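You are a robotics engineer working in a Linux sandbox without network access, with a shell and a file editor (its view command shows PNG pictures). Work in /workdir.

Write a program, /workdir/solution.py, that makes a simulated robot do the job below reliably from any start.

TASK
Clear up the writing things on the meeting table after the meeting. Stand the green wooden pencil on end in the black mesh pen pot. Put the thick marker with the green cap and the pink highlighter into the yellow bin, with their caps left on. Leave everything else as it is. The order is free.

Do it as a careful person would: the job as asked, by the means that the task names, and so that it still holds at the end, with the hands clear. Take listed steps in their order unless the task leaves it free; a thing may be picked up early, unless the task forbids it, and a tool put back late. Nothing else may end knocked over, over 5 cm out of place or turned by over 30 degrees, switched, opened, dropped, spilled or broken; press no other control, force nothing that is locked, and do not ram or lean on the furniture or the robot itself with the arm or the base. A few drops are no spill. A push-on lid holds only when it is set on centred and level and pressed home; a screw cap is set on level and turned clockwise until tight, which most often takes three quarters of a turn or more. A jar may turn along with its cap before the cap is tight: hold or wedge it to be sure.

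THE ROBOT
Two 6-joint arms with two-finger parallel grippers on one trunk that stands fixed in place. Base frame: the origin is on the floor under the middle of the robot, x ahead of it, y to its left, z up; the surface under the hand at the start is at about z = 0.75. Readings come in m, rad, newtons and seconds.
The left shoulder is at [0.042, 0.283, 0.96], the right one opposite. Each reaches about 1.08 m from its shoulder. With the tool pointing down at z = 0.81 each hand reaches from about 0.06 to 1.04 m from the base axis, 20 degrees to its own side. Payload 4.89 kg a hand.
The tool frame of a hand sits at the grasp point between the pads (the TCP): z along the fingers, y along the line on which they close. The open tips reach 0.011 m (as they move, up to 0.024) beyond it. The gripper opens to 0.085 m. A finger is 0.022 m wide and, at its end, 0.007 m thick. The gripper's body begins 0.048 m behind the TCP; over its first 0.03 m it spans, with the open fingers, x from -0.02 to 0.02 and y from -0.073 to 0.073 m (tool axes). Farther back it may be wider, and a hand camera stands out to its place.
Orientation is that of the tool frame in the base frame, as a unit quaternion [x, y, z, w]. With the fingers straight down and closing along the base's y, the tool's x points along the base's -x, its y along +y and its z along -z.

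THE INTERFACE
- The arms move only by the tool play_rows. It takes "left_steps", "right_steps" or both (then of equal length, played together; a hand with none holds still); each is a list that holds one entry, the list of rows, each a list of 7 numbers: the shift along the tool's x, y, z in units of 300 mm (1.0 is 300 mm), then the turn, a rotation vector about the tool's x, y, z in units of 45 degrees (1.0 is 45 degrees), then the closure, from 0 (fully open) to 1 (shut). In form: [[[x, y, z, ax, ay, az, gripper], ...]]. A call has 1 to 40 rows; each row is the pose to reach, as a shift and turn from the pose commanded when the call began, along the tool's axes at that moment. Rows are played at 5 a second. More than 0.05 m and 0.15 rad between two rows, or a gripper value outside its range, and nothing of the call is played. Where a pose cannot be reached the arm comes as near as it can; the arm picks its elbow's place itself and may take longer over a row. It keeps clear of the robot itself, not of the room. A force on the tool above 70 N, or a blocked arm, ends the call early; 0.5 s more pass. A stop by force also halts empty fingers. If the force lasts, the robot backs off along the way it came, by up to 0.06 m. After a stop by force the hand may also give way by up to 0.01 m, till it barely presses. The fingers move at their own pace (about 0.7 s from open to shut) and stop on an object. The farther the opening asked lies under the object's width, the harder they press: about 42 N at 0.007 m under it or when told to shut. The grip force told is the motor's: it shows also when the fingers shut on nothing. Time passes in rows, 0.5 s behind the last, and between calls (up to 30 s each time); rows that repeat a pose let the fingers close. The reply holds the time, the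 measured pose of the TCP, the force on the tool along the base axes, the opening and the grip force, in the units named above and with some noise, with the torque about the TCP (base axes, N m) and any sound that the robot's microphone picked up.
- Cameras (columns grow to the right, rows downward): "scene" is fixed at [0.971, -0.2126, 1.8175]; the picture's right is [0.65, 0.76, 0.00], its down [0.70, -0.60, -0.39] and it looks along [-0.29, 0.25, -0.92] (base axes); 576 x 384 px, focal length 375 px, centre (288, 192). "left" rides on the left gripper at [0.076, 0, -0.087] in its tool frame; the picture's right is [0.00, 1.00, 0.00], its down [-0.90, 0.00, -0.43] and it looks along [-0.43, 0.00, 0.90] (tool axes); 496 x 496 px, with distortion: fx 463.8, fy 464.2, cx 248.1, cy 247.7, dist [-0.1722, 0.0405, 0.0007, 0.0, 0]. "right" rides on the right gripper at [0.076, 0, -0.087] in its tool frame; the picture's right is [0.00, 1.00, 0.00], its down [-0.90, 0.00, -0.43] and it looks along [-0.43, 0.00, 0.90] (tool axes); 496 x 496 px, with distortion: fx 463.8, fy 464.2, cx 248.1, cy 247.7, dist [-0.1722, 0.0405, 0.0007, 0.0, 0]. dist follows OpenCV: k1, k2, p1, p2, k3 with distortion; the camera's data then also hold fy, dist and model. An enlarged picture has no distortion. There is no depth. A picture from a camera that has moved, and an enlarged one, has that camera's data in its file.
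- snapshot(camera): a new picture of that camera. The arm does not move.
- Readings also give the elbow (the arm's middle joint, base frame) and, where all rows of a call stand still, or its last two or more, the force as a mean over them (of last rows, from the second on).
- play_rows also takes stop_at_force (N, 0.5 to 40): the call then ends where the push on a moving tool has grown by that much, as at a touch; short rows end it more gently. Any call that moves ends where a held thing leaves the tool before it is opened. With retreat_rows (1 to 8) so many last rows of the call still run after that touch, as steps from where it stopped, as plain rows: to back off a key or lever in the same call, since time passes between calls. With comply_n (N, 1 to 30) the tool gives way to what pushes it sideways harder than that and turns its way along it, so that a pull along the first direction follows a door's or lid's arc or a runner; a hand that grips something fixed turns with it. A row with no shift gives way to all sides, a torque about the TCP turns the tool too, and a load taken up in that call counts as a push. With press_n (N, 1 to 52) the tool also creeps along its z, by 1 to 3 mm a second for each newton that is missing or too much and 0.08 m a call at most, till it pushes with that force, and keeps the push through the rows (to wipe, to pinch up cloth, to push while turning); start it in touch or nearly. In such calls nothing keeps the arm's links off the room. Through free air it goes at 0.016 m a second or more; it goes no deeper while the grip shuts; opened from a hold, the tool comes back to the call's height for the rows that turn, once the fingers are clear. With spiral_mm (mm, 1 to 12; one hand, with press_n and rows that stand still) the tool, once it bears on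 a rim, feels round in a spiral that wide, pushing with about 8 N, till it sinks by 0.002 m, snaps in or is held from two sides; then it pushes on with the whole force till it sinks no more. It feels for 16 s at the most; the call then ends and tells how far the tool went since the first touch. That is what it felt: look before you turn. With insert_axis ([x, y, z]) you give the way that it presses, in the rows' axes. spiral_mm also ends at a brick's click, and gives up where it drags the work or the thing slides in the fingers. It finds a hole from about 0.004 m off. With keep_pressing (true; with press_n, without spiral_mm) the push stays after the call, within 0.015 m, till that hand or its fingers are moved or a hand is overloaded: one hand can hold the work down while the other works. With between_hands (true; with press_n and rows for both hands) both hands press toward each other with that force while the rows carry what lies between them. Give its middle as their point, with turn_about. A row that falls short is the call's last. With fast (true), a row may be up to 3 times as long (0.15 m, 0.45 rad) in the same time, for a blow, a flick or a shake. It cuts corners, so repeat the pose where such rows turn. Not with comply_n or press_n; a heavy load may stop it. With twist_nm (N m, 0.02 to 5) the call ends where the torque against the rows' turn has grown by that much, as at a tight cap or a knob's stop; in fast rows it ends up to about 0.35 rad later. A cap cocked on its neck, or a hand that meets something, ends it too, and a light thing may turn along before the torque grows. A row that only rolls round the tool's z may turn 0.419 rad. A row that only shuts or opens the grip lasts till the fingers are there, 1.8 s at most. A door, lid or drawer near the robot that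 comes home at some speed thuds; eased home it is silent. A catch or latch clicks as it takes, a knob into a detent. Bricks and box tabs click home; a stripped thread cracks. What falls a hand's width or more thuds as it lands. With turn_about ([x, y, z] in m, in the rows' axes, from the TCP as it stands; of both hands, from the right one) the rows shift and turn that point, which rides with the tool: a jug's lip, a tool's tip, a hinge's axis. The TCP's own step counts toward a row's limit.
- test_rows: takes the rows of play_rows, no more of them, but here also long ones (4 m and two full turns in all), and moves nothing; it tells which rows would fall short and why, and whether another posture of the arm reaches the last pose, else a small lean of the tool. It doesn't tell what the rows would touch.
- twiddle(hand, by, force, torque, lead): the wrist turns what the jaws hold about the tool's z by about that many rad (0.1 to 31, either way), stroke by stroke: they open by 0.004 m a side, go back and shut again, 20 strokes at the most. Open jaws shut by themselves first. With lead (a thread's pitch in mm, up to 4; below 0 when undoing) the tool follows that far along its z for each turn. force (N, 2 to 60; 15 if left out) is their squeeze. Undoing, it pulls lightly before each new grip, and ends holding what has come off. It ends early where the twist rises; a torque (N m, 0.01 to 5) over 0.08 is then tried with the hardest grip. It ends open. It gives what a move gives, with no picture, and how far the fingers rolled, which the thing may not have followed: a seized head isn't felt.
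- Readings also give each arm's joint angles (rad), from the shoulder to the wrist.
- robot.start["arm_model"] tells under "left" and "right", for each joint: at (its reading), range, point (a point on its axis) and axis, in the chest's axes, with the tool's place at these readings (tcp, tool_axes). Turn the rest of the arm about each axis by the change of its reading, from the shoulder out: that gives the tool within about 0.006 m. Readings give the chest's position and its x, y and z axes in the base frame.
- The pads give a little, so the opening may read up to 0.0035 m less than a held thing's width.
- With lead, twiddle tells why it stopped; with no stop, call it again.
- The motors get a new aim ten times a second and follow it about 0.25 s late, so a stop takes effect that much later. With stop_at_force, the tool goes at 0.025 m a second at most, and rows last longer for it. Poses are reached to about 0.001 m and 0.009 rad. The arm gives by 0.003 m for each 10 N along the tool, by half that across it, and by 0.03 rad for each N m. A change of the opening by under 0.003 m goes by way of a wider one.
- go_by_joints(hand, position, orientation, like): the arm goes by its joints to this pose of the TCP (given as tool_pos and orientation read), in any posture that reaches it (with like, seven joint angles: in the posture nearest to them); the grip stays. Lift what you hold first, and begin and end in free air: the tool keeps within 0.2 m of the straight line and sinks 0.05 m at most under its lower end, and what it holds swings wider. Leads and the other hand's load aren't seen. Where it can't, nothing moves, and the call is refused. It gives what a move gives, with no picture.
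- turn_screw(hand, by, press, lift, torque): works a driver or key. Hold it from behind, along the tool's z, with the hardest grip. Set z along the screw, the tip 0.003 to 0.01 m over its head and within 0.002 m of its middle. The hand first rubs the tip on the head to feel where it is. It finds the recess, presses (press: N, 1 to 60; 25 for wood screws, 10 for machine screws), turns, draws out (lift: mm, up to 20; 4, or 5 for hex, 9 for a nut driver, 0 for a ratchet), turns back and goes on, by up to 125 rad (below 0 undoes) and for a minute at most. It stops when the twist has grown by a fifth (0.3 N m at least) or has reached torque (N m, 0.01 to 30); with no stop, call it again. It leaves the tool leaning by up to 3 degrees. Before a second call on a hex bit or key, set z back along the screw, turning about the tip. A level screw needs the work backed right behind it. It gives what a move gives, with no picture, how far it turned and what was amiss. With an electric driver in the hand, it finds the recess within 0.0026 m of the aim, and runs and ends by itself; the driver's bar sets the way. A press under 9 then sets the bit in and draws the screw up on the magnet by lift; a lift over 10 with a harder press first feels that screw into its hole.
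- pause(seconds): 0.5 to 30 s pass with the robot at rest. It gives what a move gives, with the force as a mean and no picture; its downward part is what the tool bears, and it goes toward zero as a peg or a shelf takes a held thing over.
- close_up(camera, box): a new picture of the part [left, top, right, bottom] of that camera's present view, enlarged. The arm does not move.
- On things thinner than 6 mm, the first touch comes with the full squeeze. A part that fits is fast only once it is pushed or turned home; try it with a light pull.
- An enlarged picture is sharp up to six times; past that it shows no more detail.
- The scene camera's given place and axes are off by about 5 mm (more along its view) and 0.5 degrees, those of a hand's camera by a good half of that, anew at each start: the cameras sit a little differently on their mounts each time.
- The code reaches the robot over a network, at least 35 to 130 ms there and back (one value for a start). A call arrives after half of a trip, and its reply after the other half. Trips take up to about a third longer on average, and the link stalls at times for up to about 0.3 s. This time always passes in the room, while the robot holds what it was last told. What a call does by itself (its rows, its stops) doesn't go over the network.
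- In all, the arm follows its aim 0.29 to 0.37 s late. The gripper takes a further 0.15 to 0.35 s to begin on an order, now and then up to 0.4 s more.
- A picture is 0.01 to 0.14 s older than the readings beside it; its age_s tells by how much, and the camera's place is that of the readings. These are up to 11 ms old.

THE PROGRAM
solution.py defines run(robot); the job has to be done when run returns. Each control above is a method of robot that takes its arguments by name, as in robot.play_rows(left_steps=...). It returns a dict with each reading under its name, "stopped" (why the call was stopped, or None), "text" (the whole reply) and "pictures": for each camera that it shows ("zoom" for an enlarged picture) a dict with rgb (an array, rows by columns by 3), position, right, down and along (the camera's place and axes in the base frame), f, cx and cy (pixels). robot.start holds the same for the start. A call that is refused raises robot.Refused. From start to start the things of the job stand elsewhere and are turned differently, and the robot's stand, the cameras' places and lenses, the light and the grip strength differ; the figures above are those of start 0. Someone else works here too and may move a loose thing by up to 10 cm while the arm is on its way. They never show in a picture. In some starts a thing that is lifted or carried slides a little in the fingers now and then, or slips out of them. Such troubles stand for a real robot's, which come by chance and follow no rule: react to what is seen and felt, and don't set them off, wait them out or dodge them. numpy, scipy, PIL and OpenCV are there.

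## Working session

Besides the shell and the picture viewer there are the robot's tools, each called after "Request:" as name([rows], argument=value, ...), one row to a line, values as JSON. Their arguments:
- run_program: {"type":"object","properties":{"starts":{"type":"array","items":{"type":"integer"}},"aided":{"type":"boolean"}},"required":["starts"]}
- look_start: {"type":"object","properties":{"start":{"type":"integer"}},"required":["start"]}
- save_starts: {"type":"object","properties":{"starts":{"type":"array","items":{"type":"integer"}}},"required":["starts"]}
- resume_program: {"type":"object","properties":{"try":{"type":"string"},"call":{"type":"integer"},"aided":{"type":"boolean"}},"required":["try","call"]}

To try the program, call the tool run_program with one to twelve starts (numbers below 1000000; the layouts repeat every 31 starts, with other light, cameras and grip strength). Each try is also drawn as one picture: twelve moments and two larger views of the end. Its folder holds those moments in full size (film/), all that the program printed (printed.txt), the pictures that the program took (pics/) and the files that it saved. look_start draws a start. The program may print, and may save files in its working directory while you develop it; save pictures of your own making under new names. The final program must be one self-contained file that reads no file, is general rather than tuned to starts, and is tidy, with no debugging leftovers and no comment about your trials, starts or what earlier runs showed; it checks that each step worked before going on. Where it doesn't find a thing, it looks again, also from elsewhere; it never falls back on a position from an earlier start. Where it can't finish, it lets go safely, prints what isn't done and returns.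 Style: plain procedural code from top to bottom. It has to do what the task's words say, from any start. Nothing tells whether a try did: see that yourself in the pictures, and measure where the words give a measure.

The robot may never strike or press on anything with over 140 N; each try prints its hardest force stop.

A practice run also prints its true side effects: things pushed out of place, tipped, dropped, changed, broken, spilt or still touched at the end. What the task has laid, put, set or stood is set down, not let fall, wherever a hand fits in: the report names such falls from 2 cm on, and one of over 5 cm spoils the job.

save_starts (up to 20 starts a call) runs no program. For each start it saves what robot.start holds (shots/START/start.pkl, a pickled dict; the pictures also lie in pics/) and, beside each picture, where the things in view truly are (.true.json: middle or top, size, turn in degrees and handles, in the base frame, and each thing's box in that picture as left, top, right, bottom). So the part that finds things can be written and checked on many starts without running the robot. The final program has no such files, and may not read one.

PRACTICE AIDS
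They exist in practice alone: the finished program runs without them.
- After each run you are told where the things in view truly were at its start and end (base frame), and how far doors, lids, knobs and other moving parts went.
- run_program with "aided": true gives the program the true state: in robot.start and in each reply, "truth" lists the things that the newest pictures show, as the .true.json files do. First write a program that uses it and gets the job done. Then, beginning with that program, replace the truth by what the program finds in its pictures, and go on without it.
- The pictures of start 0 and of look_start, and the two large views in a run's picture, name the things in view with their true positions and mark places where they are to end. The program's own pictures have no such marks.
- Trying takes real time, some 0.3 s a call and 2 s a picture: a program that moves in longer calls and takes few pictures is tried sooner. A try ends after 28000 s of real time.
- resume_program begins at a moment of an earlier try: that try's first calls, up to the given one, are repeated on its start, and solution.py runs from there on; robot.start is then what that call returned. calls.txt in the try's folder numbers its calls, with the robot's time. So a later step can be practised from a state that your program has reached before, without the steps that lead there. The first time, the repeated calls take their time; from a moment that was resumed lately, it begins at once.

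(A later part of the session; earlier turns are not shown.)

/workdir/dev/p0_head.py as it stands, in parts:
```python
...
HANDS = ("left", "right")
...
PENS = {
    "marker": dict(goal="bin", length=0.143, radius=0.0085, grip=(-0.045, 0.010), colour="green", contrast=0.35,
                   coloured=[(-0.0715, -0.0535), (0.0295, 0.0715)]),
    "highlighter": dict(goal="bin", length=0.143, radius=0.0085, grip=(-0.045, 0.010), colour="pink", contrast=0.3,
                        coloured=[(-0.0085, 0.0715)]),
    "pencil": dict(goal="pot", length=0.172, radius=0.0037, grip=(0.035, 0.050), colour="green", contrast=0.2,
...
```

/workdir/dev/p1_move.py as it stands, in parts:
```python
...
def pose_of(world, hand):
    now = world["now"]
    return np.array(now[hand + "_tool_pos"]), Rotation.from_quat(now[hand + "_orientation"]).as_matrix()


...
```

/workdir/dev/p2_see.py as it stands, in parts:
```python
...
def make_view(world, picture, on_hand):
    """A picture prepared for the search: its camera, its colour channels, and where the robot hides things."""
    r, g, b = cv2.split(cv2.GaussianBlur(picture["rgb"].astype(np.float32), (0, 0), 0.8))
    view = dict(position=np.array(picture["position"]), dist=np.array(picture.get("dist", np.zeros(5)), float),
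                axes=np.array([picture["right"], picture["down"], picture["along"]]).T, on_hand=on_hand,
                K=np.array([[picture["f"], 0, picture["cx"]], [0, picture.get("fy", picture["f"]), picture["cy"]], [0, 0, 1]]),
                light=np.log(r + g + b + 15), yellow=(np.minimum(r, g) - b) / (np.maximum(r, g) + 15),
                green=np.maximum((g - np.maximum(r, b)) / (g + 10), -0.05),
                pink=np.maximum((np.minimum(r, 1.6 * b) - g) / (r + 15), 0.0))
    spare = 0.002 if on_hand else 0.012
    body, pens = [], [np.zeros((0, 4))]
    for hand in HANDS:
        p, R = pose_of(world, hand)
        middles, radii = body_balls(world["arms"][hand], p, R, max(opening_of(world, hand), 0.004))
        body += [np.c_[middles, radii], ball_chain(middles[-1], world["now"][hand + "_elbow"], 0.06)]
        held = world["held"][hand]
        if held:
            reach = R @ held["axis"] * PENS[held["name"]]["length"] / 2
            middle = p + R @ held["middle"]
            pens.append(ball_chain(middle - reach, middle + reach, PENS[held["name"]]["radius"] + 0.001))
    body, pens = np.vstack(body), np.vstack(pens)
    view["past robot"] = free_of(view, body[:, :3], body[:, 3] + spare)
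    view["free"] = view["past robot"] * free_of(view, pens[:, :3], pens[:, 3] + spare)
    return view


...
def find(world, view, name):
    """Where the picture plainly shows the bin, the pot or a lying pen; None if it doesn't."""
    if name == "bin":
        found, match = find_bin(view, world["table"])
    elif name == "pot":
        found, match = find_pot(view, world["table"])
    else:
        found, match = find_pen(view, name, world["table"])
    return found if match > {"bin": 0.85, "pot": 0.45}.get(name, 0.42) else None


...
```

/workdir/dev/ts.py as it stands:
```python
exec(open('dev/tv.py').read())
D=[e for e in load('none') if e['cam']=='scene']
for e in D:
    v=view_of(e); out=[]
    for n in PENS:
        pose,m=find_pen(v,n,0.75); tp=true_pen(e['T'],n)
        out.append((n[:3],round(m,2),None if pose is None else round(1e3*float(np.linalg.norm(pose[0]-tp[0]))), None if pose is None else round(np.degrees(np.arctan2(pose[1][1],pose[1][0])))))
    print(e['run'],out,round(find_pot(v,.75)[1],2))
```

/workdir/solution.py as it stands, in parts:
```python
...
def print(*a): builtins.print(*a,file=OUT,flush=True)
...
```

View /workdir/shots/7/pics/000_scene.png

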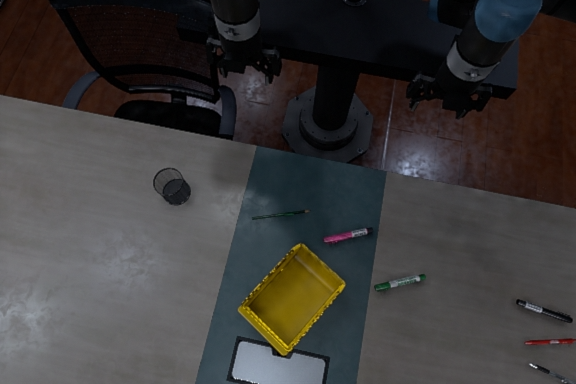

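```bash
cd /workdir && sed -i 's|(g + 10), -0.05)|(g + 10), -0.12)|' dev/p2_see.py && python3 - <<'E'
s=open('/workdir/dev/p2_see.py').read()
s=s.replace('''{"bin": 0.85, "pot": 0.45}.get(name, 0.42)''','''{"bin": 0.85, "pot": 0.45}.get(name, 0.4 if view["on_hand"] else 0.33)''')
open('/workdir/dev/p2_see.py','w').write(s)
E
(OMP_NUM_THREADS=1 python3 dev/ts.py > /tmp/a0 & OMP_NUM_THREADS=1 python3 dev/tv_pen.py > /tmp/a1; wait); cat /tmp/a0 /tmp/a1
cat > dev/wrap.py <<'E'


# ---- development wrapper: logs calls and truth; the program itself sees no truth
import pickle, time, sys, traceback
_run = run
class _Spy:
    def __init__(s, robot):
        s.r = robot; s.Refused = robot.Refused; s.start = {k: v for k, v in robot.start.items() if k != 'truth'}
        s.log = []; s.out = open('log.txt', 'w'); s.n = 0; s.T = {}
        s.note(robot.start.get('truth'))
    def p(s, *a): print(*a, file=s.out, flush=True)
    def note(s, truth):
        for t in truth or []:
            o = s.T.get(t['name'])
            if o and t['name'] in ('parts bin', 'pen pot') and (np.linalg.norm(np.subtract(o['centre'], t['centre'])) > 0.0025 or abs(o['yaw'] - t['yaw']) > 3):
                s.p('      TRUTH moved', t['name'], o['centre'], o['yaw'], '->', t['centre'], t['yaw'], t.get('tilt'))
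            s.T[t['name']] = t
    def stack(s):
        f = sys._getframe(2); names = []
        while f and f.f_code.co_name != 'run':
            names.append(f.f_code.co_name); w = f.f_locals.get('world'); s.w = w if w is not None else getattr(s, 'w', None); f = f.f_back
        return '<'.join(n for n in names if n not in ('play', 'look', 'clear_away'))
    def play_rows(s, **k):
        tag = s.stack(); r = s.r.play_rows(**k); s.n += 1
        h = 'left' if 'left_steps' in k else 'right'
        s.p(s.n, 't', r['t'], h[0], tag, len(k[h + '_steps'][0]), r[h + '_tool_pos'], 'F', r[h + '_force'], 'o', r[h + '_opening'], (r['stopped'] or '')[:110].replace('the force on the tool changed by as much as was asked; the commanded pose now lies on the row','TOUCH'), *[(q, r[q]) for q in r if 'sound' in q or 'heard' in q])
        return {q: v for q, v in r.items() if q != 'truth'}
    def snapshot(s, camera):
        tag = s.stack(); r = s.r.snapshot(camera=camera); s.n += 1; w = s.w
        s.p(s.n, 't', r['t'], 'SNAP', camera, tag); s.note(r.get('truth'))
        names = {'marker': 'whiteboard marker', 'highlighter': 'highlighter', 'pencil': 'pencil'}
        for h in HANDS:
            held = w['held'][h]
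            t = {t['name']: t for t in r.get('truth') or []}.get(names[held['name']]) if held else None
            if t:
                p, R = pose_of(w, h); d = R.T @ (t['centre'] - p) - held['middle'] + (0.0045 if held['name'] != 'pencil' else 0) * held['axis']
                s.p('      INHAND', held['name'], 'along %.1f' % (1e3 * d @ held['axis']), 'off', np.round(1e3 * (d - held['axis'] * (d @ held['axis'])), 1), 'tilt', t['tilt'], 'model %.0f' % np.degrees(np.arccos(abs((R @ held['axis'])[2]))))
        s.log.append(dict(tag=tag, n=s.n, cam=camera, pic=r['pictures'][camera], truth=r.get('truth'), now={k: v for k, v in r.items() if k not in ('pictures', 'truth', 'text')}, held=dict(w['held']),
                          world={k: w[k] for k in ('bin', 'pot', *PENS)}))
        return {q: v for q, v in r.items() if q != 'truth'}
def _fmt(v):
    if isinstance(v, np.ndarray): return str(np.round(v, 3).tolist()) if v.size < 12 else '..'
    if isinstance(v, (tuple, list)): return '(' + ', '.join(_fmt(x) for x in v) + ')'
    if isinstance(v, dict): return '{..}'
    if isinstance(v, float): return '%.4f' % v
    return str(v)
def run(robot):
    spy = _Spy(robot); G = globals()
    def traced(name):
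        f = G[name]
        def g(*a, **k):
            r = f(*a, **k); spy.p('   >', name, *[x for x in a if isinstance(x, str)], '=', _fmt(r)); return r
        G[name] = g
    for name in ('find_pen', 'find_bin', 'find_pot', 'bin_is_still_there', 'pot_is_still_there', 'pen_is_still_there', 'shows_in_bin', 'find_standing_pencil', 'see_held', 'best_plan', 'plan_place', 'come_over_pen', 'pick_up', 'set_down', 'is_home', 'seek', 'clear_away'):
        if name in G: traced(name)
    try:
        _run(spy)
    except Exception:
        spy.p(traceback.format_exc()); raise
    finally:
        pickle.dump(spy.log, open('log.pkl', 'wb'))
E
cat > dev/mk.sh <<'E'
cd /workdir
cat dev/p0_head.py dev/p1_move.py dev/p2_see.py dev/p3_plan.py dev/p4_job.py > solution.py
[ "$1" = dev ] && cat dev/wrap.py >> solution.py
python3 -m py_compile solution.py && wc -l solution.py
E
bash dev/mk.sh dev
```

```text
shots/0 [('mar', 0.51, 14, -64), ('hig', 0.86, 12, -63), ('pen', 0.72, 12, 110)] 0.72
shots/1 [('mar', 0.67, 6, -65), ('hig', 0.89, 7, -64), ('pen', 0.67, 5, 110)] 0.8
shots/10 [('mar', 0.63, 13, -64), ('hig', 0.87, 11, -62), ('pen', 0.67, 9, 111)] 0.53
shots/11 [('mar', 0.69, 3, -64), ('hig', 0.9, 2, -63), ('pen', 0.65, 4, 110)] 0.8
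shots/12 [('mar', 0.68, 7, -65), ('hig', 0.89, 8, -64), ('pen', 0.67, 5, 110)] 0.82
shots/13 [('mar', 0.72, 2, -65), ('hig', 0.89, 4, -64), ('pen', 0.76, 6, 110)] 0.8
shots/14 [('mar', 0.55, 8, -65), ('hig', 0.87, 10, -63), ('pen', 0.64, 14, 110)] 0.91
shots/15 [('mar', 0.61, 12, -65), ('hig', 0.88, 10, -63), ('pen', 0.66, 5, 110)] 0.76
shots/16 [('mar', 0.59, 7, -65), ('hig', 0.87, 5, -64), ('pen', 0.62, 6, 109)] 0.85
shots/17 [('mar', 0.63, 11, -65), ('hig', 0.9, 10, -64), ('pen', 0.74, 10, 110)] 0.95
shots/18 [('mar', 0.68, 6, -64), ('hig', 0.89, 5, -63), ('pen', 0.66, 10, 110)] 0.83
shots/19 [('mar', 0.62, 10, -64), ('hig', 0.88, 8, -63), ('pen', 0.62, 6, 110)] 0.7
shots/2 [('mar', 0.64, 11, -66), ('hig', 0.9, 9, -64), ('pen', 0.75, 9, 110)] 0.78
shots/3 [('mar', 0.63, 10, -65), ('hig', 0.86, 11, -64), ('pen', 0.62, 18, 110)] 0.54
shots/4 [('mar', 0.65, 2, -65), ('hig', 0.89, 2, -64), ('pen', 0.57, 6, 110)] 0.79
shots/5 [('mar', 0.63, 8, -65), ('hig', 0.89, 7, -64), ('pen', 0.58, 3, 110)] 0.89
shots/6 [('mar', 0.66, 1, -64), ('hig', 0.85, 4, -63), ('pen', 0.62, 4, 111)] 0.78
shots/7 [('mar', 0.44, 12, -65), ('hig', 0.85, 10, -65), ('pen', 0.5, 4, 110)] 0.77
shots/8 [('mar', 0.71, 3, -64), ('hig', 0.84, 5, -63), ('pen', 0.64, 8, 111)] 0.82
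shots/9 [('mar', 0.65, 8, -64), ('hig', 0.88, 8, -64), ('pen', 0.54, 6, 110)] 0.75
52.57833218574524
('highlighter', 'hand') right 38 match pct [0.26 0.45 0.8  0.88 0.93] err [ 5.   9.3 19.3] wrong 54
      0.57 0.027 ('runs/006_start10', 'view bin', 'right')
      0.55 0.095 ('shots/18', 'start', 'right')
      0.52 0.061 ('shots/12', 'start', 'right')
   hover [(0.92, 3.5, -63), (0.94, 0.4, -64), (0.93, 2.3, -63), (0.88, 7.2, -63), (0.87, 1.4, -64), (0.95, 3.8, -63), (0.92, 2.4, -63), (0.93, 0.1, -64), (0.9, 7.7, -63)]
('highlighter', 'scene') right 10 match pct [0.84 0.84 0.86 0.87 0.89] err [ 8.6 12.8 15.3] wrong 0
('highlighter', 'zoom') right 15 match pct [0.18 0.45 0.74 0.86 0.9 ] err [ 5.9 14.8 16.5] wrong 9
      0.53 0.068 ('runs/006_start8', 'zoom table', 'zoom')
      0.24 0.596 ('runs/006_start10', 'zoom table', 'zoom')
      0.16 0.496 ('runs/006_start5', 'zoom table', 'zoom')
('marker', 'hand') right 47 match pct [0.14 0.54 0.65 0.75 0.85] err [ 4.9  7.8 10.4] wrong 45
      0.19 0.119 ('runs/006_start8', 'view bin', 'left')
      0.19 0.08 ('runs/006_start7', 'hover highlighter', 'left')
      0.19 0.111 ('runs/004_start0', 'view bin', 'left')
   hover [(0.67, 1.7, -66), (0.7, 2.0, -64), (0.71, 2.5, -64), (0.68, 7.4, -64), (0.63, 8.2, -64), (0.63, 7.4, -64), (0.65, 5.5, -64), (0.65, 3.0, -64), (0.57, 5.7, -65)]
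('marker', 'scene') right 10 match pct [0.51 0.53 0.6  0.64 0.7 ] err [ 9.3 12.4 17.8] wrong 0
('marker', 'zoom') right 18 match pct [0.14 0.19 0.29 0.69 0.84] err [ 6.4 13.1 15.7] wrong 6
      0.2 0.084 ('runs/006_start10', 'zoom table', 'zoom')
      0.2 0.092 ('runs/006_start3', 'zoom table', 'zoom')
      0.2 0.087 ('runs/006_start8', 'zoom table', 'zoom')
('pencil', 'hand') right 49 match pct [0.13 0.39 0.69 0.77 0.92] err [ 4.4  8.6 18. ] wrong 43
      0.66 0.047 ('runs/004_start0', 'view pot', 'left')
      0.31 0.368 ('runs/006_start8', 'hover marker', 'left')
      0.31 0.398 ('runs/006_start9', 'hover marker', 'left')
   hover [(0.75, 4.6, 110), (0.85, 3.8, 110), (0.79, 2.9, 110), (0.64, 8.5, 110), (0.7, 3.0, 110), (0.82, 5.2, 110), (0.75, 0.5, 110), (0.81, 0.5, 110), (0.81, 0.8, 110)]
('pencil', 'scene') right 10 match pct [0.57 0.59 0.62 0.65 0.73] err [ 8.3 12.  13.6] wrong 0
('pencil', 'zoom') right 17 match pct [0.12 0.26 0.63 0.69 0.8 ] err [ 7.  17.9 18.2] wrong 7
      0.62 0.02 ('runs/006_start12', 'zoom table', 'zoom')
      0.6 0.025 ('runs/006_start12', 'zoom table', 'zoom')
      0.46 0.244 ('runs/006_start8', 'zoom table', 'zoom')
1094 solution.py
```

Request:
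run_program(starts=[31,34], aided=true)

```text
start 31: the program crashed; ended at 5 s after 3 calls; force stops 0; side effects: none; picture: runs/007_start31/film.png
truly, at the start (base frame, m): whiteboard marker middle [0.819, 0.332, 0.759], turned -70.0 degrees; parts bin middle [0.948, 0.079, 0.805], turned 138.0 degrees; pencil middle [0.7, -0.031, 0.754], turned -70.0 degrees; pen pot middle [0.706, -0.221, 0.799], turned 44.0 degrees; highlighter middle [0.719, 0.172, 0.759], turned -70.0 degrees; highlighter cap middle [0.743, 0.123, 0.759], turned -70.0 degrees; marker cap middle [0.843, 0.283, 0.759], turned -70.0 degrees
truly, at the end (base frame, m): whiteboard marker middle [0.819, 0.332, 0.759], turned -70.0 degrees; parts bin middle [0.948, 0.079, 0.805], turned 138.0 degrees; pencil middle [0.7, -0.031, 0.754], turned -70.0 degrees; pen pot middle [0.706, -0.221, 0.799], turned 44.0 degrees; highlighter middle [0.719, 0.172, 0.759], turned -70.0 degrees
Traceback (most recent call last):
  File "solution.py", line 1090, in run
    _run(spy)
    ~~~~^^^^^
  File "solution.py", line 1019, in run
    survey(world)
    ~~~~~~^^^^^^^
  File "solution.py", line 786, in survey
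    view = look(world, "scene")
  File "solution.py", line 761, in look
    world["now"] = world["robot"].snapshot(camera=camera)
                   ~~~~~~~~~~~~~~~~~~~~~~~^^^^^^^^^^^^^^^
  File "solution.py", line 1063, in snapshot
    s.p(s.n, 't', r['t'], 'SNAP', camera, tag); s.note(r.get('truth'))
                  ~^^^^^
KeyError: 't'

start 34: the program crashed; ended at 5 s after 3 calls; force stops 0; side effects: none; picture: runs/007_start34/film.png
truly, at the start (base frame, m): whiteboard marker middle [0.819, 0.282, 0.759], turned -70.0 degrees; parts bin middle [0.981, 0.014, 0.805], turned -89.0 degrees; pencil middle [0.7, -0.081, 0.754], turned -70.0 degrees; pen pot middle [0.812, -0.047, 0.799], turned 75.0 degrees; highlighter middle [0.719, 0.122, 0.759], turned -70.0 degrees
truly, at the end (base frame, m): whiteboard marker middle [0.819, 0.282, 0.759], turned -70.0 degrees; parts bin middle [0.981, 0.014, 0.805], turned -89.0 degrees; pencil middle [0.7, -0.081, 0.754], turned -70.0 degrees; pen pot middle [0.812, -0.047, 0.799], turned 75.0 degrees; highlighter middle [0.719, 0.122, 0.759], turned -70.0 degrees
Traceback (most recent call last):
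  File "solution.py", line 1090, in run
    _run(spy)
    ~~~~^^^^^
  File "solution.py", line 1019, in run
    survey(world)
    ~~~~~~^^^^^^^
  File "solution.py", line 786, in survey
    view = look(world, "scene")
  File "solution.py", line 761, in look
    world["now"] = world["robot"].snapshot(camera=camera)
                   ~~~~~~~~~~~~~~~~~~~~~~~^^^^^^^^^^^^^^^
  File "solution.py", line 1063, in snapshot
    s.p(s.n, 't', r['t'], 'SNAP', camera, tag); s.note(r.get('truth'))
                  ~^^^^^
KeyError: 't'
```

```bash
cd /workdir && python3 - <<'E'
s=open('dev/p4_job.py').read()
s=s.replace('''    world["now"] = world["robot"].snapshot(camera=camera)
    return make_view(world, world["now"]["pictures"][camera], camera in HANDS)''','''    return make_view(world, world["robot"].snapshot(camera=camera)["pictures"][camera], camera in HANDS)''')
open('dev/p4_job.py','w').write(s)
s=open('dev/wrap.py').read()
s=s.replace("s.p(s.n, 't', r['t'], 'SNAP'","s.p(s.n, 'SNAP'").replace("now={k: v for k, v in r.items() if k not in ('pictures', 'truth', 'text')}","now={k: v for k, v in w['now'].items() if k not in ('pictures', 'truth', 'text')}")
open('dev/wrap.py','w').write(s)
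E
bash dev/mk.sh dev
```

```text
1093 solution.py
```

Request:
run_program(starts=[31,34], aided=true)

```text
start 31: the program ran to its end; ended at 522 s after 156 calls; force stops 0; side effects: none; picture: runs/008_start31/film.png
truly, at the start (base frame, m): whiteboard marker middle [0.819, 0.332, 0.759], turned -70.0 degrees; parts bin middle [0.948, 0.079, 0.805], turned 138.0 degrees; pencil middle [0.7, -0.031, 0.754], turned -70.0 degrees; pen pot middle [0.706, -0.221, 0.799], turned 44.0 degrees; highlighter middle [0.719, 0.172, 0.759], turned -70.0 degrees; highlighter cap middle [0.743, 0.123, 0.759], turned -70.0 degrees; marker cap middle [0.843, 0.283, 0.759], turned -70.0 degrees
truly, at the end (base frame, m): whiteboard marker middle [0.942, 0.077, 0.765], turned 3.0 degrees; parts bin middle [0.948, 0.079, 0.805], turned 138.0 degrees; pencil middle [0.693, -0.193, 0.84], turned 118.0 degrees; pen pot middle [0.706, -0.221, 0.799], turned 44.0 degrees; highlighter middle [0.958, 0.07, 0.779], turned -177.0 degrees
truly, parts that move: cable box lid turns from 0 (shut) to 105 (open) degrees: -0 at the start, -0 to -0 on the way, -0 at the end
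Not done: the pencil is not seen in the pot.

start 34: the program ran to its end; ended at 943 s after 300 calls; force stops 0; side effects: none; picture: runs/008_start34/film.png
truly, at the start (base frame, m): whiteboard marker middle [0.819, 0.282, 0.759], turned -70.0 degrees; parts bin middle [0.981, 0.014, 0.805], turned -89.0 degrees; pencil middle [0.7, -0.081, 0.754], turned -70.0 degrees; pen pot middle [0.812, -0.047, 0.799], turned 75.0 degrees; highlighter middle [0.719, 0.122, 0.759], turned -70.0 degrees
truly, at the end (base frame, m): whiteboard marker middle [0.986, 0.012, 0.778], turned 102.0 degrees; parts bin middle [0.981, 0.01, 0.805], turned -89.0 degrees; pencil middle [0.678, -0.002, 0.754], turned 69.0 degrees; pen pot middle [0.812, -0.047, 0.799], turned 75.0 degrees; highlighter middle [0.995, 0.03, 0.765], turned 43.0 degrees
truly, parts that move: cable box lid turns from 0 (shut) to 105 (open) degrees: -0 at the start, -0 to -0 on the way, -0 at the end
Not done: the pencil is not seen in the pot.
```

```bash
cd /workdir && cut -c1-220 runs/008_start31/log.txt | head -170
```

```text
1 t 2.3 l travel<park<survey 8 [0.5092, 0.4206, 1.1599] F [-0.9, 0.2, -0.6] o 0.0853 
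2 t 4.7 r travel<park<survey 8 [0.5102, -0.4187, 1.1594] F [0.2, -1.5, -0.1] o 0.0854 
3 SNAP scene survey
   > find_bin = ([0.953, 0.078, 5.533], 0.8741)
   > find_pot = ([0.707, -0.214], 0.8311)
   > find_pen marker = (([0.829, 0.338, 0.758], [0.417, -0.909, 0.0]), 0.6224)
   > find_pen highlighter = (([0.725, 0.177, 0.758], [0.445, -0.896, 0.0]), 0.8853)
   > find_pen pencil = (([0.702, -0.023, 0.754], [-0.329, 0.944, 0.0]), 0.6793)
   > best_plan marker bin = (left, [-0.0, -0.183, 1.0, 0.015, 0.0, -0.775, -0.043, 0.233, 0.0, 0.416], 0.0169)
4 t 20.1 l travel<come_over_pen<g<g 25 [0.8212, 0.3508, 0.9043] F [-0.1, -0.3, -0.8] o 0.0853 
5 SNAP left come_over_pen<g<g
   > find_pen marker = (([0.821, 0.329, 0.758], [0.448, -0.894, 0.0]), 0.5392)
6 t 25.7 l move_straight<come_over_pen<g<g 1 [0.8135, 0.3427, 0.9067] F [-0.6, 0.6, 1.0] o 0.0397 
7 t 30.0 l move_straight<come_over_pen<g<g 5 [0.8194, 0.3338, 0.816] F [0.7, 0.1, -0.4] o 0.0397 
8 SNAP left come_over_pen<g<g
   > pen_is_still_there marker = False
9 t 31.7 l move_straight<come_over_pen<g<g 4 [0.8132, 0.3409, 0.9043] F [-0.9, 0.0, -0.7] o 0.0397 
10 t 33.4 l travel<come_over_pen<g<g 1 [0.814, 0.3418, 0.9056] F [-0.7, 0.6, -0.5] o 0.085 
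11 SNAP left come_over_pen<g<g
   > find_pen marker = (([0.819, 0.328, 0.758], [0.426, -0.905, 0.0]), 0.5572)
12 t 38.7 l move_straight<come_over_pen<g<g 1 [0.8127, 0.3428, 0.9064] F [0.2, 0.1, -0.1] o 0.0397 
13 t 43.0 l move_straight<come_over_pen<g<g 5 [0.8179, 0.3355, 0.8176] F [-0.1, -0.1, -0.7] o 0.0397 
14 SNAP left come_over_pen<g<g
   > pen_is_still_there marker = False
15 t 44.4 l move_straight<come_over_pen<g<g 3 [0.8143, 0.3399, 0.9044] F [-0.1, 0.0, 0.3] o 0.0397 
16 t 45.9 l travel<come_over_pen<g<g 1 [0.8121, 0.3414, 0.9062] F [0.4, -0.4, 0.2] o 0.0853 
17 SNAP left come_over_pen<g<g
   > find_pen marker = (([0.821, 0.324, 0.758], [0.427, -0.904, 0.0]), 0.5676)
18 t 51.4 l move_straight<come_over_pen<g<g 1 [0.8137, 0.3388, 0.9062] F [0.2, 0.1, 0.1] o 0.039 
19 t 55.7 l move_straight<come_over_pen<g<g 5 [0.8172, 0.3306, 0.8167] F [0.4, 0.0, 0.2] o 0.039 
20 SNAP left come_over_pen<g<g
   > pen_is_still_there marker = False
21 t 57.3 l move_straight<come_over_pen<g<g 3 [0.8125, 0.3378, 0.9037] F [-0.9, 0.5, -0.5] o 0.039 
22 t 58.8 l travel<come_over_pen<g<g 1 [0.8154, 0.3378, 0.9073] F [-0.5, 0.7, 0.3] o 0.0855 
23 SNAP left come_over_pen<g<g
   > find_pen marker = (([0.82, 0.325, 0.758], [0.427, -0.904, 0.0]), 0.5898)
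24 t 64.4 l move_straight<come_over_pen<g<g 1 [0.8143, 0.3386, 0.9055] F [0.0, 0.0, -0.6] o 0.0394 
25 t 68.7 l move_straight<come_over_pen<g<g 5 [0.8174, 0.3296, 0.8159] F [0.1, 0.1, 0.4] o 0.0394 
26 SNAP left come_over_pen<g<g
   > pen_is_still_there marker = False
27 t 70.3 l move_straight<come_over_pen<g<g 4 [0.8145, 0.3377, 0.907] F [-0.4, 0.1, 0.1] o 0.0394 
28 t 71.8 l travel<come_over_pen<g<g 1 [0.8133, 0.3393, 0.9067] F [0.0, -0.5, 0.0] o 0.0851 
29 SNAP left come_over_pen<g<g
   > find_pen marker = (([0.819, 0.328, 0.758], [0.426, -0.905, 0.0]), 0.5624)
30 t 77.6 l move_straight<come_over_pen<g<g 1 [0.8129, 0.3436, 0.9058] F [0.0, 0.6, 0.1] o 0.0393 
31 t 81.8 l move_straight<come_over_pen<g<g 5 [0.815, 0.332, 0.8146] F [-0.8, 0.1, -0.2] o 0.0393 
32 SNAP left come_over_pen<g<g
   > pen_is_still_there marker = False
33 t 83.4 l move_straight<come_over_pen<g<g 4 [0.8133, 0.3443, 0.906] F [0.3, 0.1, -0.5] o 0.0393 
   > come_over_pen left marker bin = None
   > clear_away marker = False
34 t 89.1 l travel<park<survey 25 [0.5101, 0.4217, 1.16] F [0.1, -1.2, -0.5] o 0.0393 
35 SNAP scene survey
   > find_bin = ([0.953, 0.078, 5.533], 0.8731)
   > find_pot = ([0.706, -0.214], 0.8333)
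   > find_pen marker = (([0.829, 0.338, 0.758], [0.42, -0.908, 0.0]), 0.6184)
   > find_pen highlighter = (([0.725, 0.177, 0.758], [0.446, -0.895, 0.0]), 0.8850)
   > find_pen pencil = (([0.702, -0.023, 0.754], [-0.329, 0.944, 0.0]), 0.6659)
   > best_plan marker bin = (left, [0.0, -0.167, -1.0, 0.012, 0.0, 2.371, 0.045, -0.215, 0.0, 0.023], 0.0169)
36 t 104.4 l travel<come_over_pen<g<g 21 [0.8352, 0.3251, 0.9051] F [0.0, 0.4, -0.3] o 0.0846 
37 SNAP left come_over_pen<g<g
   > find_pen marker = (([0.819, 0.326, 0.758], [0.443, -0.897, 0.0]), 0.5921)
38 t 110.2 l move_straight<come_over_pen<g<g 1 [0.826, 0.3133, 0.9048] F [0.3, -0.1, 0.3] o 0.0398 
39 t 114.4 l move_straight<come_over_pen<g<g 5 [0.8211, 0.3206, 0.8185] F [0.7, -0.3, -0.3] o 0.0398 
40 SNAP left come_over_pen<g<g
   > pen_is_still_there marker = True
   > come_over_pen left marker bin = [0.0, -0.167, -1.0, 0.011, -0.0, 2.364, 0.041, -0.198, 0.0, 0.021]
41 t 116.8 l move_straight<move_gently<pick_up<g<g 8 [0.8201, 0.3255, 0.7796] F [-0.1, 0.1, -0.7] o 0.0398 
42 t 117.7 l move_straight<pick_up<g<g 1 [0.8212, 0.3244, 0.7817] F [0.4, -0.2, -0.3] o 0.0398 
43 t 119.8 l set_opening<pick_up<g<g 4 [0.8212, 0.3244, 0.7817] F [-0.1, -0.5, 0.2] o 0.0169 
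44 t 121.9 l move_straight<pick_up<g<g 7 [0.8245, 0.3131, 0.9058] F [-0.5, 0.1, -0.7] o 0.0169 
   > pick_up left marker = True
45 t 126.3 l travel<look_down_at<inspect<set_down<g<g 18 [0.9072, 0.0754, 1.0505] F [-0.5, -0.4, -0.7] o 0.0169 
46 SNAP left look_down_at<inspect<set_down<g<g
      INHAND marker along -1.0 off [-0.9  0.1  5.4] tilt 98 model 82
   > find_bin = ([0.946, 0.08, 2.404], 1.0000)
   > plan_place left bin = ([0.002, 0.001, -0.771, 0.006, -0.156, 0.004, 0.644], [0.941, 0.083, 0.785], [[0.03, -0.986, 0.163], [-0.985, -0.056, -0.161], [0.168, -0.156, -0.974]], [-0.105, 0.104, 0.989], 0.0147)
47 t 134.0 l travel<set_down<g<g 29 [0.9193, 0.0863, 0.9811] F [-0.2, -0.3, 0.1] o 0.0169 
48 t 140.3 l travel<set_down<g<g 28 [0.9245, 0.0965, 0.9138] F [0.4, -0.7, -0.7] o 0.0169 
49 SNAP left set_down<g<g
      INHAND marker along -0.4 off [-0.9  0.5  5.3] tilt 90 model 90
   > bin_is_still_there = True
50 t 146.7 l move_straight<move_gently<lay_down<set_down<g<g 27 [0.9404, 0.0839, 0.7876] F [0.4, 0.4, 0.7] o 0.0169 stopped in row 27 (left hand): the force on the tool changed by as much as was asked; the commanded pose
51 t 147.6 l move_straight<lay_down<set_down<g<g 1 [0.9406, 0.0841, 0.7904] F [-0.6, -0.6, 1.0] o 0.0169 
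52 t 149.5 l set_opening<let_go<lay_down<set_down<g<g 4 [0.9406, 0.0841, 0.7903] F [-0.2, 0.0, -0.6] o 0.027 
53 t 155.6 l move_straight<move_gently<let_go<lay_down<set_down<g<g 27 [0.9286, 0.0966, 0.9202] F [-0.2, 0.2, -0.8] o 0.027 
   > set_down left bin = True
54 t 157.6 l travel<look_down_at<inspect<is_home<g<g 6 [0.9159, 0.1114, 1.051] F [0.0, 1.0, -0.1] o 0.0849 
55 SNAP left look_down_at<inspect<is_home<g<g
   > find_bin = ([0.948, 0.078, 2.405], 1.0000)
   > shows_in_bin marker = True
   > find_pen marker = (([0.942, 0.079, 0.758], [-0.072, 0.997, 0.0]), 0.7831)
   > is_home left marker = True
   > clear_away marker = True
56 t 162.9 l travel<park<survey 21 [0.5113, 0.4204, 1.1601] F [0.6, -0.1, -0.2] o 0.0849 
57 SNAP scene survey
   > find_bin = ([0.953, 0.078, 5.531], 0.8806)
   > find_pot = ([0.707, -0.214], 0.8328)
   > find_pen marker = (([0.946, 0.085, 0.758], [-0.043, 0.999, 0.0]), 0.6146)
   > find_pen highlighter = (([0.725, 0.178, 0.758], [0.445, -0.896, 0.0]), 0.8860)
   > find_pen pencil = (([0.702, -0.023, 0.754], [-0.329, 0.944, 0.0]), 0.6678)
   > best_plan highlighter bin = (left, [0.01, -0.267, 1.0, 0.03, 0.008, -0.681, -0.155, 0.365, 0.001, 0.428], 0.0106)
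58 t 181.1 l travel<come_over_pen<g<g 26 [0.7196, 0.188, 0.9067] F [0.1, -0.1, 0.0] o 0.0849 
59 SNAP left come_over_pen<g<g
   > find_pen highlighter = (([0.722, 0.169, 0.758], [0.431, -0.902, 0.0]), 0.8910)
60 t 187.7 l move_straight<come_over_pen<g<g 1 [0.7163, 0.1804, 0.9051] F [-0.3, 0.1, -1.0] o 0.0397 
61 t 192.0 l move_straight<come_over_pen<g<g 5 [0.722, 0.1684, 0.8155] F [-0.3, 0.1, -0.3] o 0.0397 
62 SNAP left come_over_pen<g<g
   > pen_is_still_there highlighter = True
   > come_over_pen left highlighter bin = [0.01, -0.266, 1.0, 0.03, 0.008, -0.684, -0.156, 0.369, 0.001, 0.426]
63 t 194.2 l move_straight<move_gently<pick_up<g<g 7 [0.7227, 0.1657, 0.7822] F [0.8, -0.9, -0.6] o 0.0397 
64 t 196.4 l move_straight<move_gently<pick_up<g<g 12 [0.724, 0.1648, 0.7746] F [0.4, -0.3, 1.0] o 0.0397 stopped in row 8 (left hand): the force on the tool changed by as much as was asked; the commanded pose now li
65 t 197.3 l move_straight<pick_up<g<g 1 [0.7231, 0.1646, 0.7774] F [1.4, 0.5, -0.5] o 0.0397 
66 t 199.6 l set_opening<pick_up<g<g 4 [0.723, 0.1646, 0.7774] F [-0.2, -0.4, 0.2] o 0.0168 
67 t 201.7 l move_straight<pick_up<g<g 7 [0.7171, 0.1796, 0.9062] F [0.3, -0.2, 0.2] o 0.0168 
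   > pick_up left highlighter = True
68 t 204.5 l travel<look_down_at<inspect<set_down<g<g 10 [0.9228, 0.1038, 1.0524] F [-0.3, -0.5, -0.6] o 0.0168 
69 SNAP left look_down_at<inspect<set_down<g<g
      INHAND highlighter along 0.9 off [-0.2  0.1  0.7] tilt 87 model 87
   > find_bin = ([0.948, 0.078, 2.404], 1.0000)
   > find_pen marker = (([0.888, 0.011, 0.758], [0.999, 0.034, 0.0]), 0.0449)
   > plan_place left bin = ([-0.012, -0.001, -2.377, -0.003, -0.146, 0.001, 0.228], [0.962, 0.074, 0.783], [[0.961, 0.034, 0.273], [0.072, -0.989, -0.131], [0.266, 0.146, -0.953]], [-0.063, 0.03, 0.998], 0.0155)
70 t 212.5 l travel<set_down<g<g 31 [0.9361, 0.0936, 0.9989] F [-0.7, 0.4, 0.3] o 0.0168 
71 t 217.0 l travel<set_down<g<g 19 [0.9472, 0.0839, 0.9452] F [-0.2, -0.2, -0.6] o 0.0168 
72 t 222.3 l travel<set_down<g<g 23 [0.9542, 0.0765, 0.9113] F [0.4, -0.1, -0.4] o 0.0168 
73 SNAP left set_down<g<g
      INHAND highlighter along 0.8 off [-0.  -0.4  0.1] tilt 89 model 89
   > bin_is_still_there = True
74 t 227.9 l move_straight<move_gently<lay_down<set_down<g<g 26 [0.9608, 0.0742, 0.8002] F [0.3, 1.1, 0.7] o 0.0168 stopped in row 25 (left hand): the force on the tool changed by as much as was asked; the commanded pose
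75 t 228.8 l move_straight<lay_down<set_down<g<g 1 [0.9607, 0.0749, 0.8036] F [0.3, -0.2, -1.1] o 0.0168 
76 t 230.7 l set_opening<let_go<lay_down<set_down<g<g 4 [0.9607, 0.0748, 0.8035] F [0.6, 0.5, 0.6] o 0.0268 
77 t 236.8 l move_straight<move_gently<let_go<lay_down<set_down<g<g 27 [0.9527, 0.079, 0.9347] F [0.0, 0.8, 0.9] o 0.0268 
   > set_down left bin = True
78 t 238.6 l travel<look_down_at<inspect<is_home<g<g 5 [0.9203, 0.0805, 1.0554] F [-0.7, 0.0, -0.7] o 0.0853 
79 SNAP left look_down_at<inspect<is_home<g<g
   > find_bin = ([0.947, 0.079, 2.405], 1.0000)
   > find_pen marker = (([0.941, 0.082, 0.758], [-0.072, 0.997, 0.0]), 0.7096)
   > shows_in_bin highlighter = True
   > find_pen highlighter = (([0.96, 0.07, 0.758], [0.997, 0.08, 0.0]), 0.8996)
   > is_home left highlighter = True
   > clear_away highlighter = True
80 t 245.4 l travel<park<survey 28 [0.67, 0.2865, 1.1188] F [-0.8, 0.7, -0.4] o 0.0853 
81 t 250.3 l travel<park<survey 21 [0.5091, 0.4189, 1.1609] F [-0.2, 0.5, 0.7] o 0.0853 
82 SNAP scene survey
   > find_bin = ([0.953, 0.078, 5.53], 0.8529)
   > find_pot = ([0.707, -0.214], 0.8324)
   > find_pen marker = (([0.948, 0.085, 0.758], [-0.038, 0.999, 0.0]), 0.6216)
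   > find_pen highlighter = (([0.968, 0.076, 0.758], [1.0, 0.018, 0.0]), 0.7779)
   > find_pen pencil = (([0.702, -0.022, 0.754], [-0.33, 0.944, 0.0]), 0.6596)
   > best_plan pencil pot = (right, [0.037, 0.55, 1.0, 2.057, 0.14, -0.003], 0.0131)
83 t 264.9 r travel<look_down_at<inspect<g 12 [0.726, -0.2119, 1.054] F [-0.2, -0.5, 0.7] o 0.0854 
84 SNAP right look_down_at<inspect<g
   > find_pot = ([0.708, -0.223], 0.9292)
85 t 270.4 r travel<come_over_pen<g<g 23 [0.6769, 0.0542, 0.9024] F [0.4, 0.3, -0.3] o 0.0854 
86 SNAP right come_over_pen<g<g
   > find_pen pencil = (([0.699, -0.032, 0.754], [-0.335, 0.942, 0.0]), 0.7071)
87 t 276.6 r move_straight<come_over_pen<g<g 1 [0.6721, 0.0438, 0.9028] F [-0.2, -0.6, 0.7] o 0.0298 
88 t 281.0 r move_straight<come_over_pen<g<g 5 [0.6813, 0.0197, 0.8136] F [-0.2, -0.3, 0.1] o 0.0302 
89 SNAP right come_over_pen<g<g
   > pen_is_still_there pencil = True
   > come_over_pen right pencil pot = [0.037, 0.55, 1.0, 2.046, 0.14, 0.002]
90 t 283.1 r move_straight<move_gently<pick_up<g<g 7 [0.6814, 0.0128, 0.7832] F [-0.1, 0.7, 0.4] o 0.0302 
91 t 284.0 r move_straight<pick_up<g<g 1 [0.6816, 0.0119, 0.7846] F [-0.4, -0.4, -0.1] o 0.0302 
92 t 286.1 r set_opening<pick_up<g<g 4 [0.6816, 0.0118, 0.7847] F [-0.2, 0.0, -0.4] o 0.0001 
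93 t 288.4 r set_opening<pick_up<g<g 4 [0.6816, 0.0118, 0.7847] F [-0.6, -0.3, 0.2] o 0.03 
94 t 290.5 r move_straight<pick_up<g<g 7 [0.6713, 0.0447, 0.9019] F [0.1, 0.3, 0.6] o 0.03 
   > pick_up right pencil = False
   > clear_away pencil = False
95 t 295.4 r travel<park<survey 21 [0.5117, -0.4198, 1.1607] F [-0.6, 0.2, 0.3] o 0.03 
96 SNAP scene survey
```

```bash
cd /workdir && grep -E '^ +(>|TRUTH|INHAND)' runs/008_start34/log.txt | grep -v -E 'find_(pen|bin|pot)' | cut -c1-200 | head -70
```

```text
   > best_plan marker bin = (left, [-0.045, 0.068, -1.0, 0.023, -0.005, -0.655, 0.095, 0.452, 0.006, 0.214], 0.0018)
   > pen_is_still_there marker = False
   > pen_is_still_there marker = False
   > pen_is_still_there marker = False
   > pen_is_still_there marker = False
   > pen_is_still_there marker = False
   > come_over_pen left marker bin = None
   > clear_away marker = False
   > best_plan marker bin = (left, [-0.045, 0.075, -1.0, 0.017, -0.003, -0.613, 0.084, 0.443, 0.007, 0.22], 0.0018)
   > pen_is_still_there marker = False
   > pen_is_still_there marker = False
   > pen_is_still_there marker = False
   > pen_is_still_there marker = False
   > pen_is_still_there marker = False
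   > come_over_pen left marker bin = None
   > clear_away marker = False
   > best_plan marker bin = (left, [-0.045, 0.082, -1.0, 0.02, -0.006, -0.662, 0.093, 0.449, 0.006, 0.216], 0.0020)
   > pen_is_still_there marker = False
   > pen_is_still_there marker = False
   > pen_is_still_there marker = False
   > pen_is_still_there marker = False
   > pen_is_still_there marker = False
   > come_over_pen left marker bin = None
   > clear_away marker = False
   > best_plan highlighter bin = (left, [0.009, -0.479, 1.0, -0.011, 0.02, 0.656, 0.0, 0.124, 0.0, 0.433], 0.0018)
   > pen_is_still_there highlighter = True
   > come_over_pen left highlighter bin = [0.009, -0.479, 1.0, -0.011, 0.02, 0.656, 0.0, 0.124, 0.0, 0.433]
   > pick_up left highlighter = True
      INHAND highlighter along 0.3 off [ 0.1 -0.5 -0.2] tilt 95 model 85
   > plan_place left bin = ([-0.018, 0.017, 0.766, 0.001, 0.061, 0.0, 0.554], [1.001, 0.031, 0.783], [[0.604, -0.711, 0.361], [-0.652, -0.701, -0.29], [0.459, -0.061, -0.886]], [-0.206, 0.165, 0.965],
      INHAND highlighter along 1.2 off [ 0.  -0.6 -0.1] tilt 90 model 90
   > bin_is_still_there = True
   > set_down left bin = True
      TRUTH moved parts bin [0.981, 0.014, 0.805] -89.0 -> [0.98, 0.011, 0.805] -89.0 0
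   > shows_in_bin highlighter = True
   > is_home left highlighter = True
   > clear_away highlighter = True
   > best_plan pencil pot = (right, [0.037, 0.55, 1.0, -0.673, 0.14, 0.001], 0.0131)
   > pen_is_still_there pencil = True
   > come_over_pen right pencil pot = [0.037, 0.55, 1.0, -0.673, 0.14, 0.001]
   > pick_up right pencil = True
      INHAND pencil along 3.0 off [ 0.  -0.8  0.1] tilt 44 model 44
      INHAND pencil along 2.7 off [-0.2 -0.4 -0.3] tilt 59 model 59
      INHAND pencil along 2.9 off [-0.1 -0.6 -0.2] tilt 53 model 53
      INHAND pencil along 2.2 off [-0.2 -0.3 -0.4] tilt 58 model 59
      INHAND pencil along 2.3 off [-0.1 -0.8 -0.1] tilt 52 model 52
      INHAND pencil along 2.4 off [-0.1 -0.1 -0.2] tilt 59 model 59
      INHAND pencil along 3.0 off [-0.3 -0.3 -0.4] tilt 52 model 52
      INHAND pencil along 2.4 off [-0.5 -0.6 -0.9] tilt 59 model 59
   > set_down right pot = False
   > clear_away pencil = False
   > plan_place right table = ([0.68, -0.0, -2.067], [0.658, -0.042, 0.778], [[-0.408, -0.879, 0.246], [-0.753, 0.476, 0.453], [-0.516, 0.0, -0.857]], [-0.127, -0.235, 0.964], 0.0180)
   > set_down right table = True
   > best_plan pencil pot = (right, [0.037, 0.55, 1.0, -0.673, 0.14, 0.001], 0.0131)
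   > pen_is_still_there pencil = True
   > come_over_pen right pencil pot = [0.037, 0.55, 1.0, -0.673, 0.14, 0.001]
   > pick_up right pencil = True
      INHAND pencil along 3.0 off [ 0.2 -0.3  0.4] tilt 48 model 48
      INHAND pencil along 3.7 off [-0.2 -0.6 -0.4] tilt 59 model 59
      INHAND pencil along 3.2 off [-0.  -0.2 -0. ] tilt 52 model 52
      INHAND pencil along 3.8 off [ 0.2 -0.1  0.3] tilt 59 model 59
      INHAND pencil along 4.0 off [0.  0.1 0. ] tilt 52 model 52
      INHAND pencil along 4.0 off [-0.2  0.1 -0.4] tilt 58 model 59
      INHAND pencil along 4.1 off [ 0.3 -0.3  0.5] tilt 52 model 52
      INHAND pencil along 4.0 off [0.3 0.2 0.5] tilt 58 model 59
   > set_down right pot = False
   > clear_away pencil = False
   > plan_place right table = ([0.68, -0.0, -2.067], [0.658, -0.041, 0.778], [[-0.408, -0.879, 0.247], [-0.752, 0.476, 0.455], [-0.518, 0.0, -0.856]], [-0.128, -0.236, 0.963], 0.0180)
   > set_down right table = True
   > best_plan pencil pot = (right, [0.037, 0.55, 1.0, -0.673, 0.14, 0.001], 0.0131)
```

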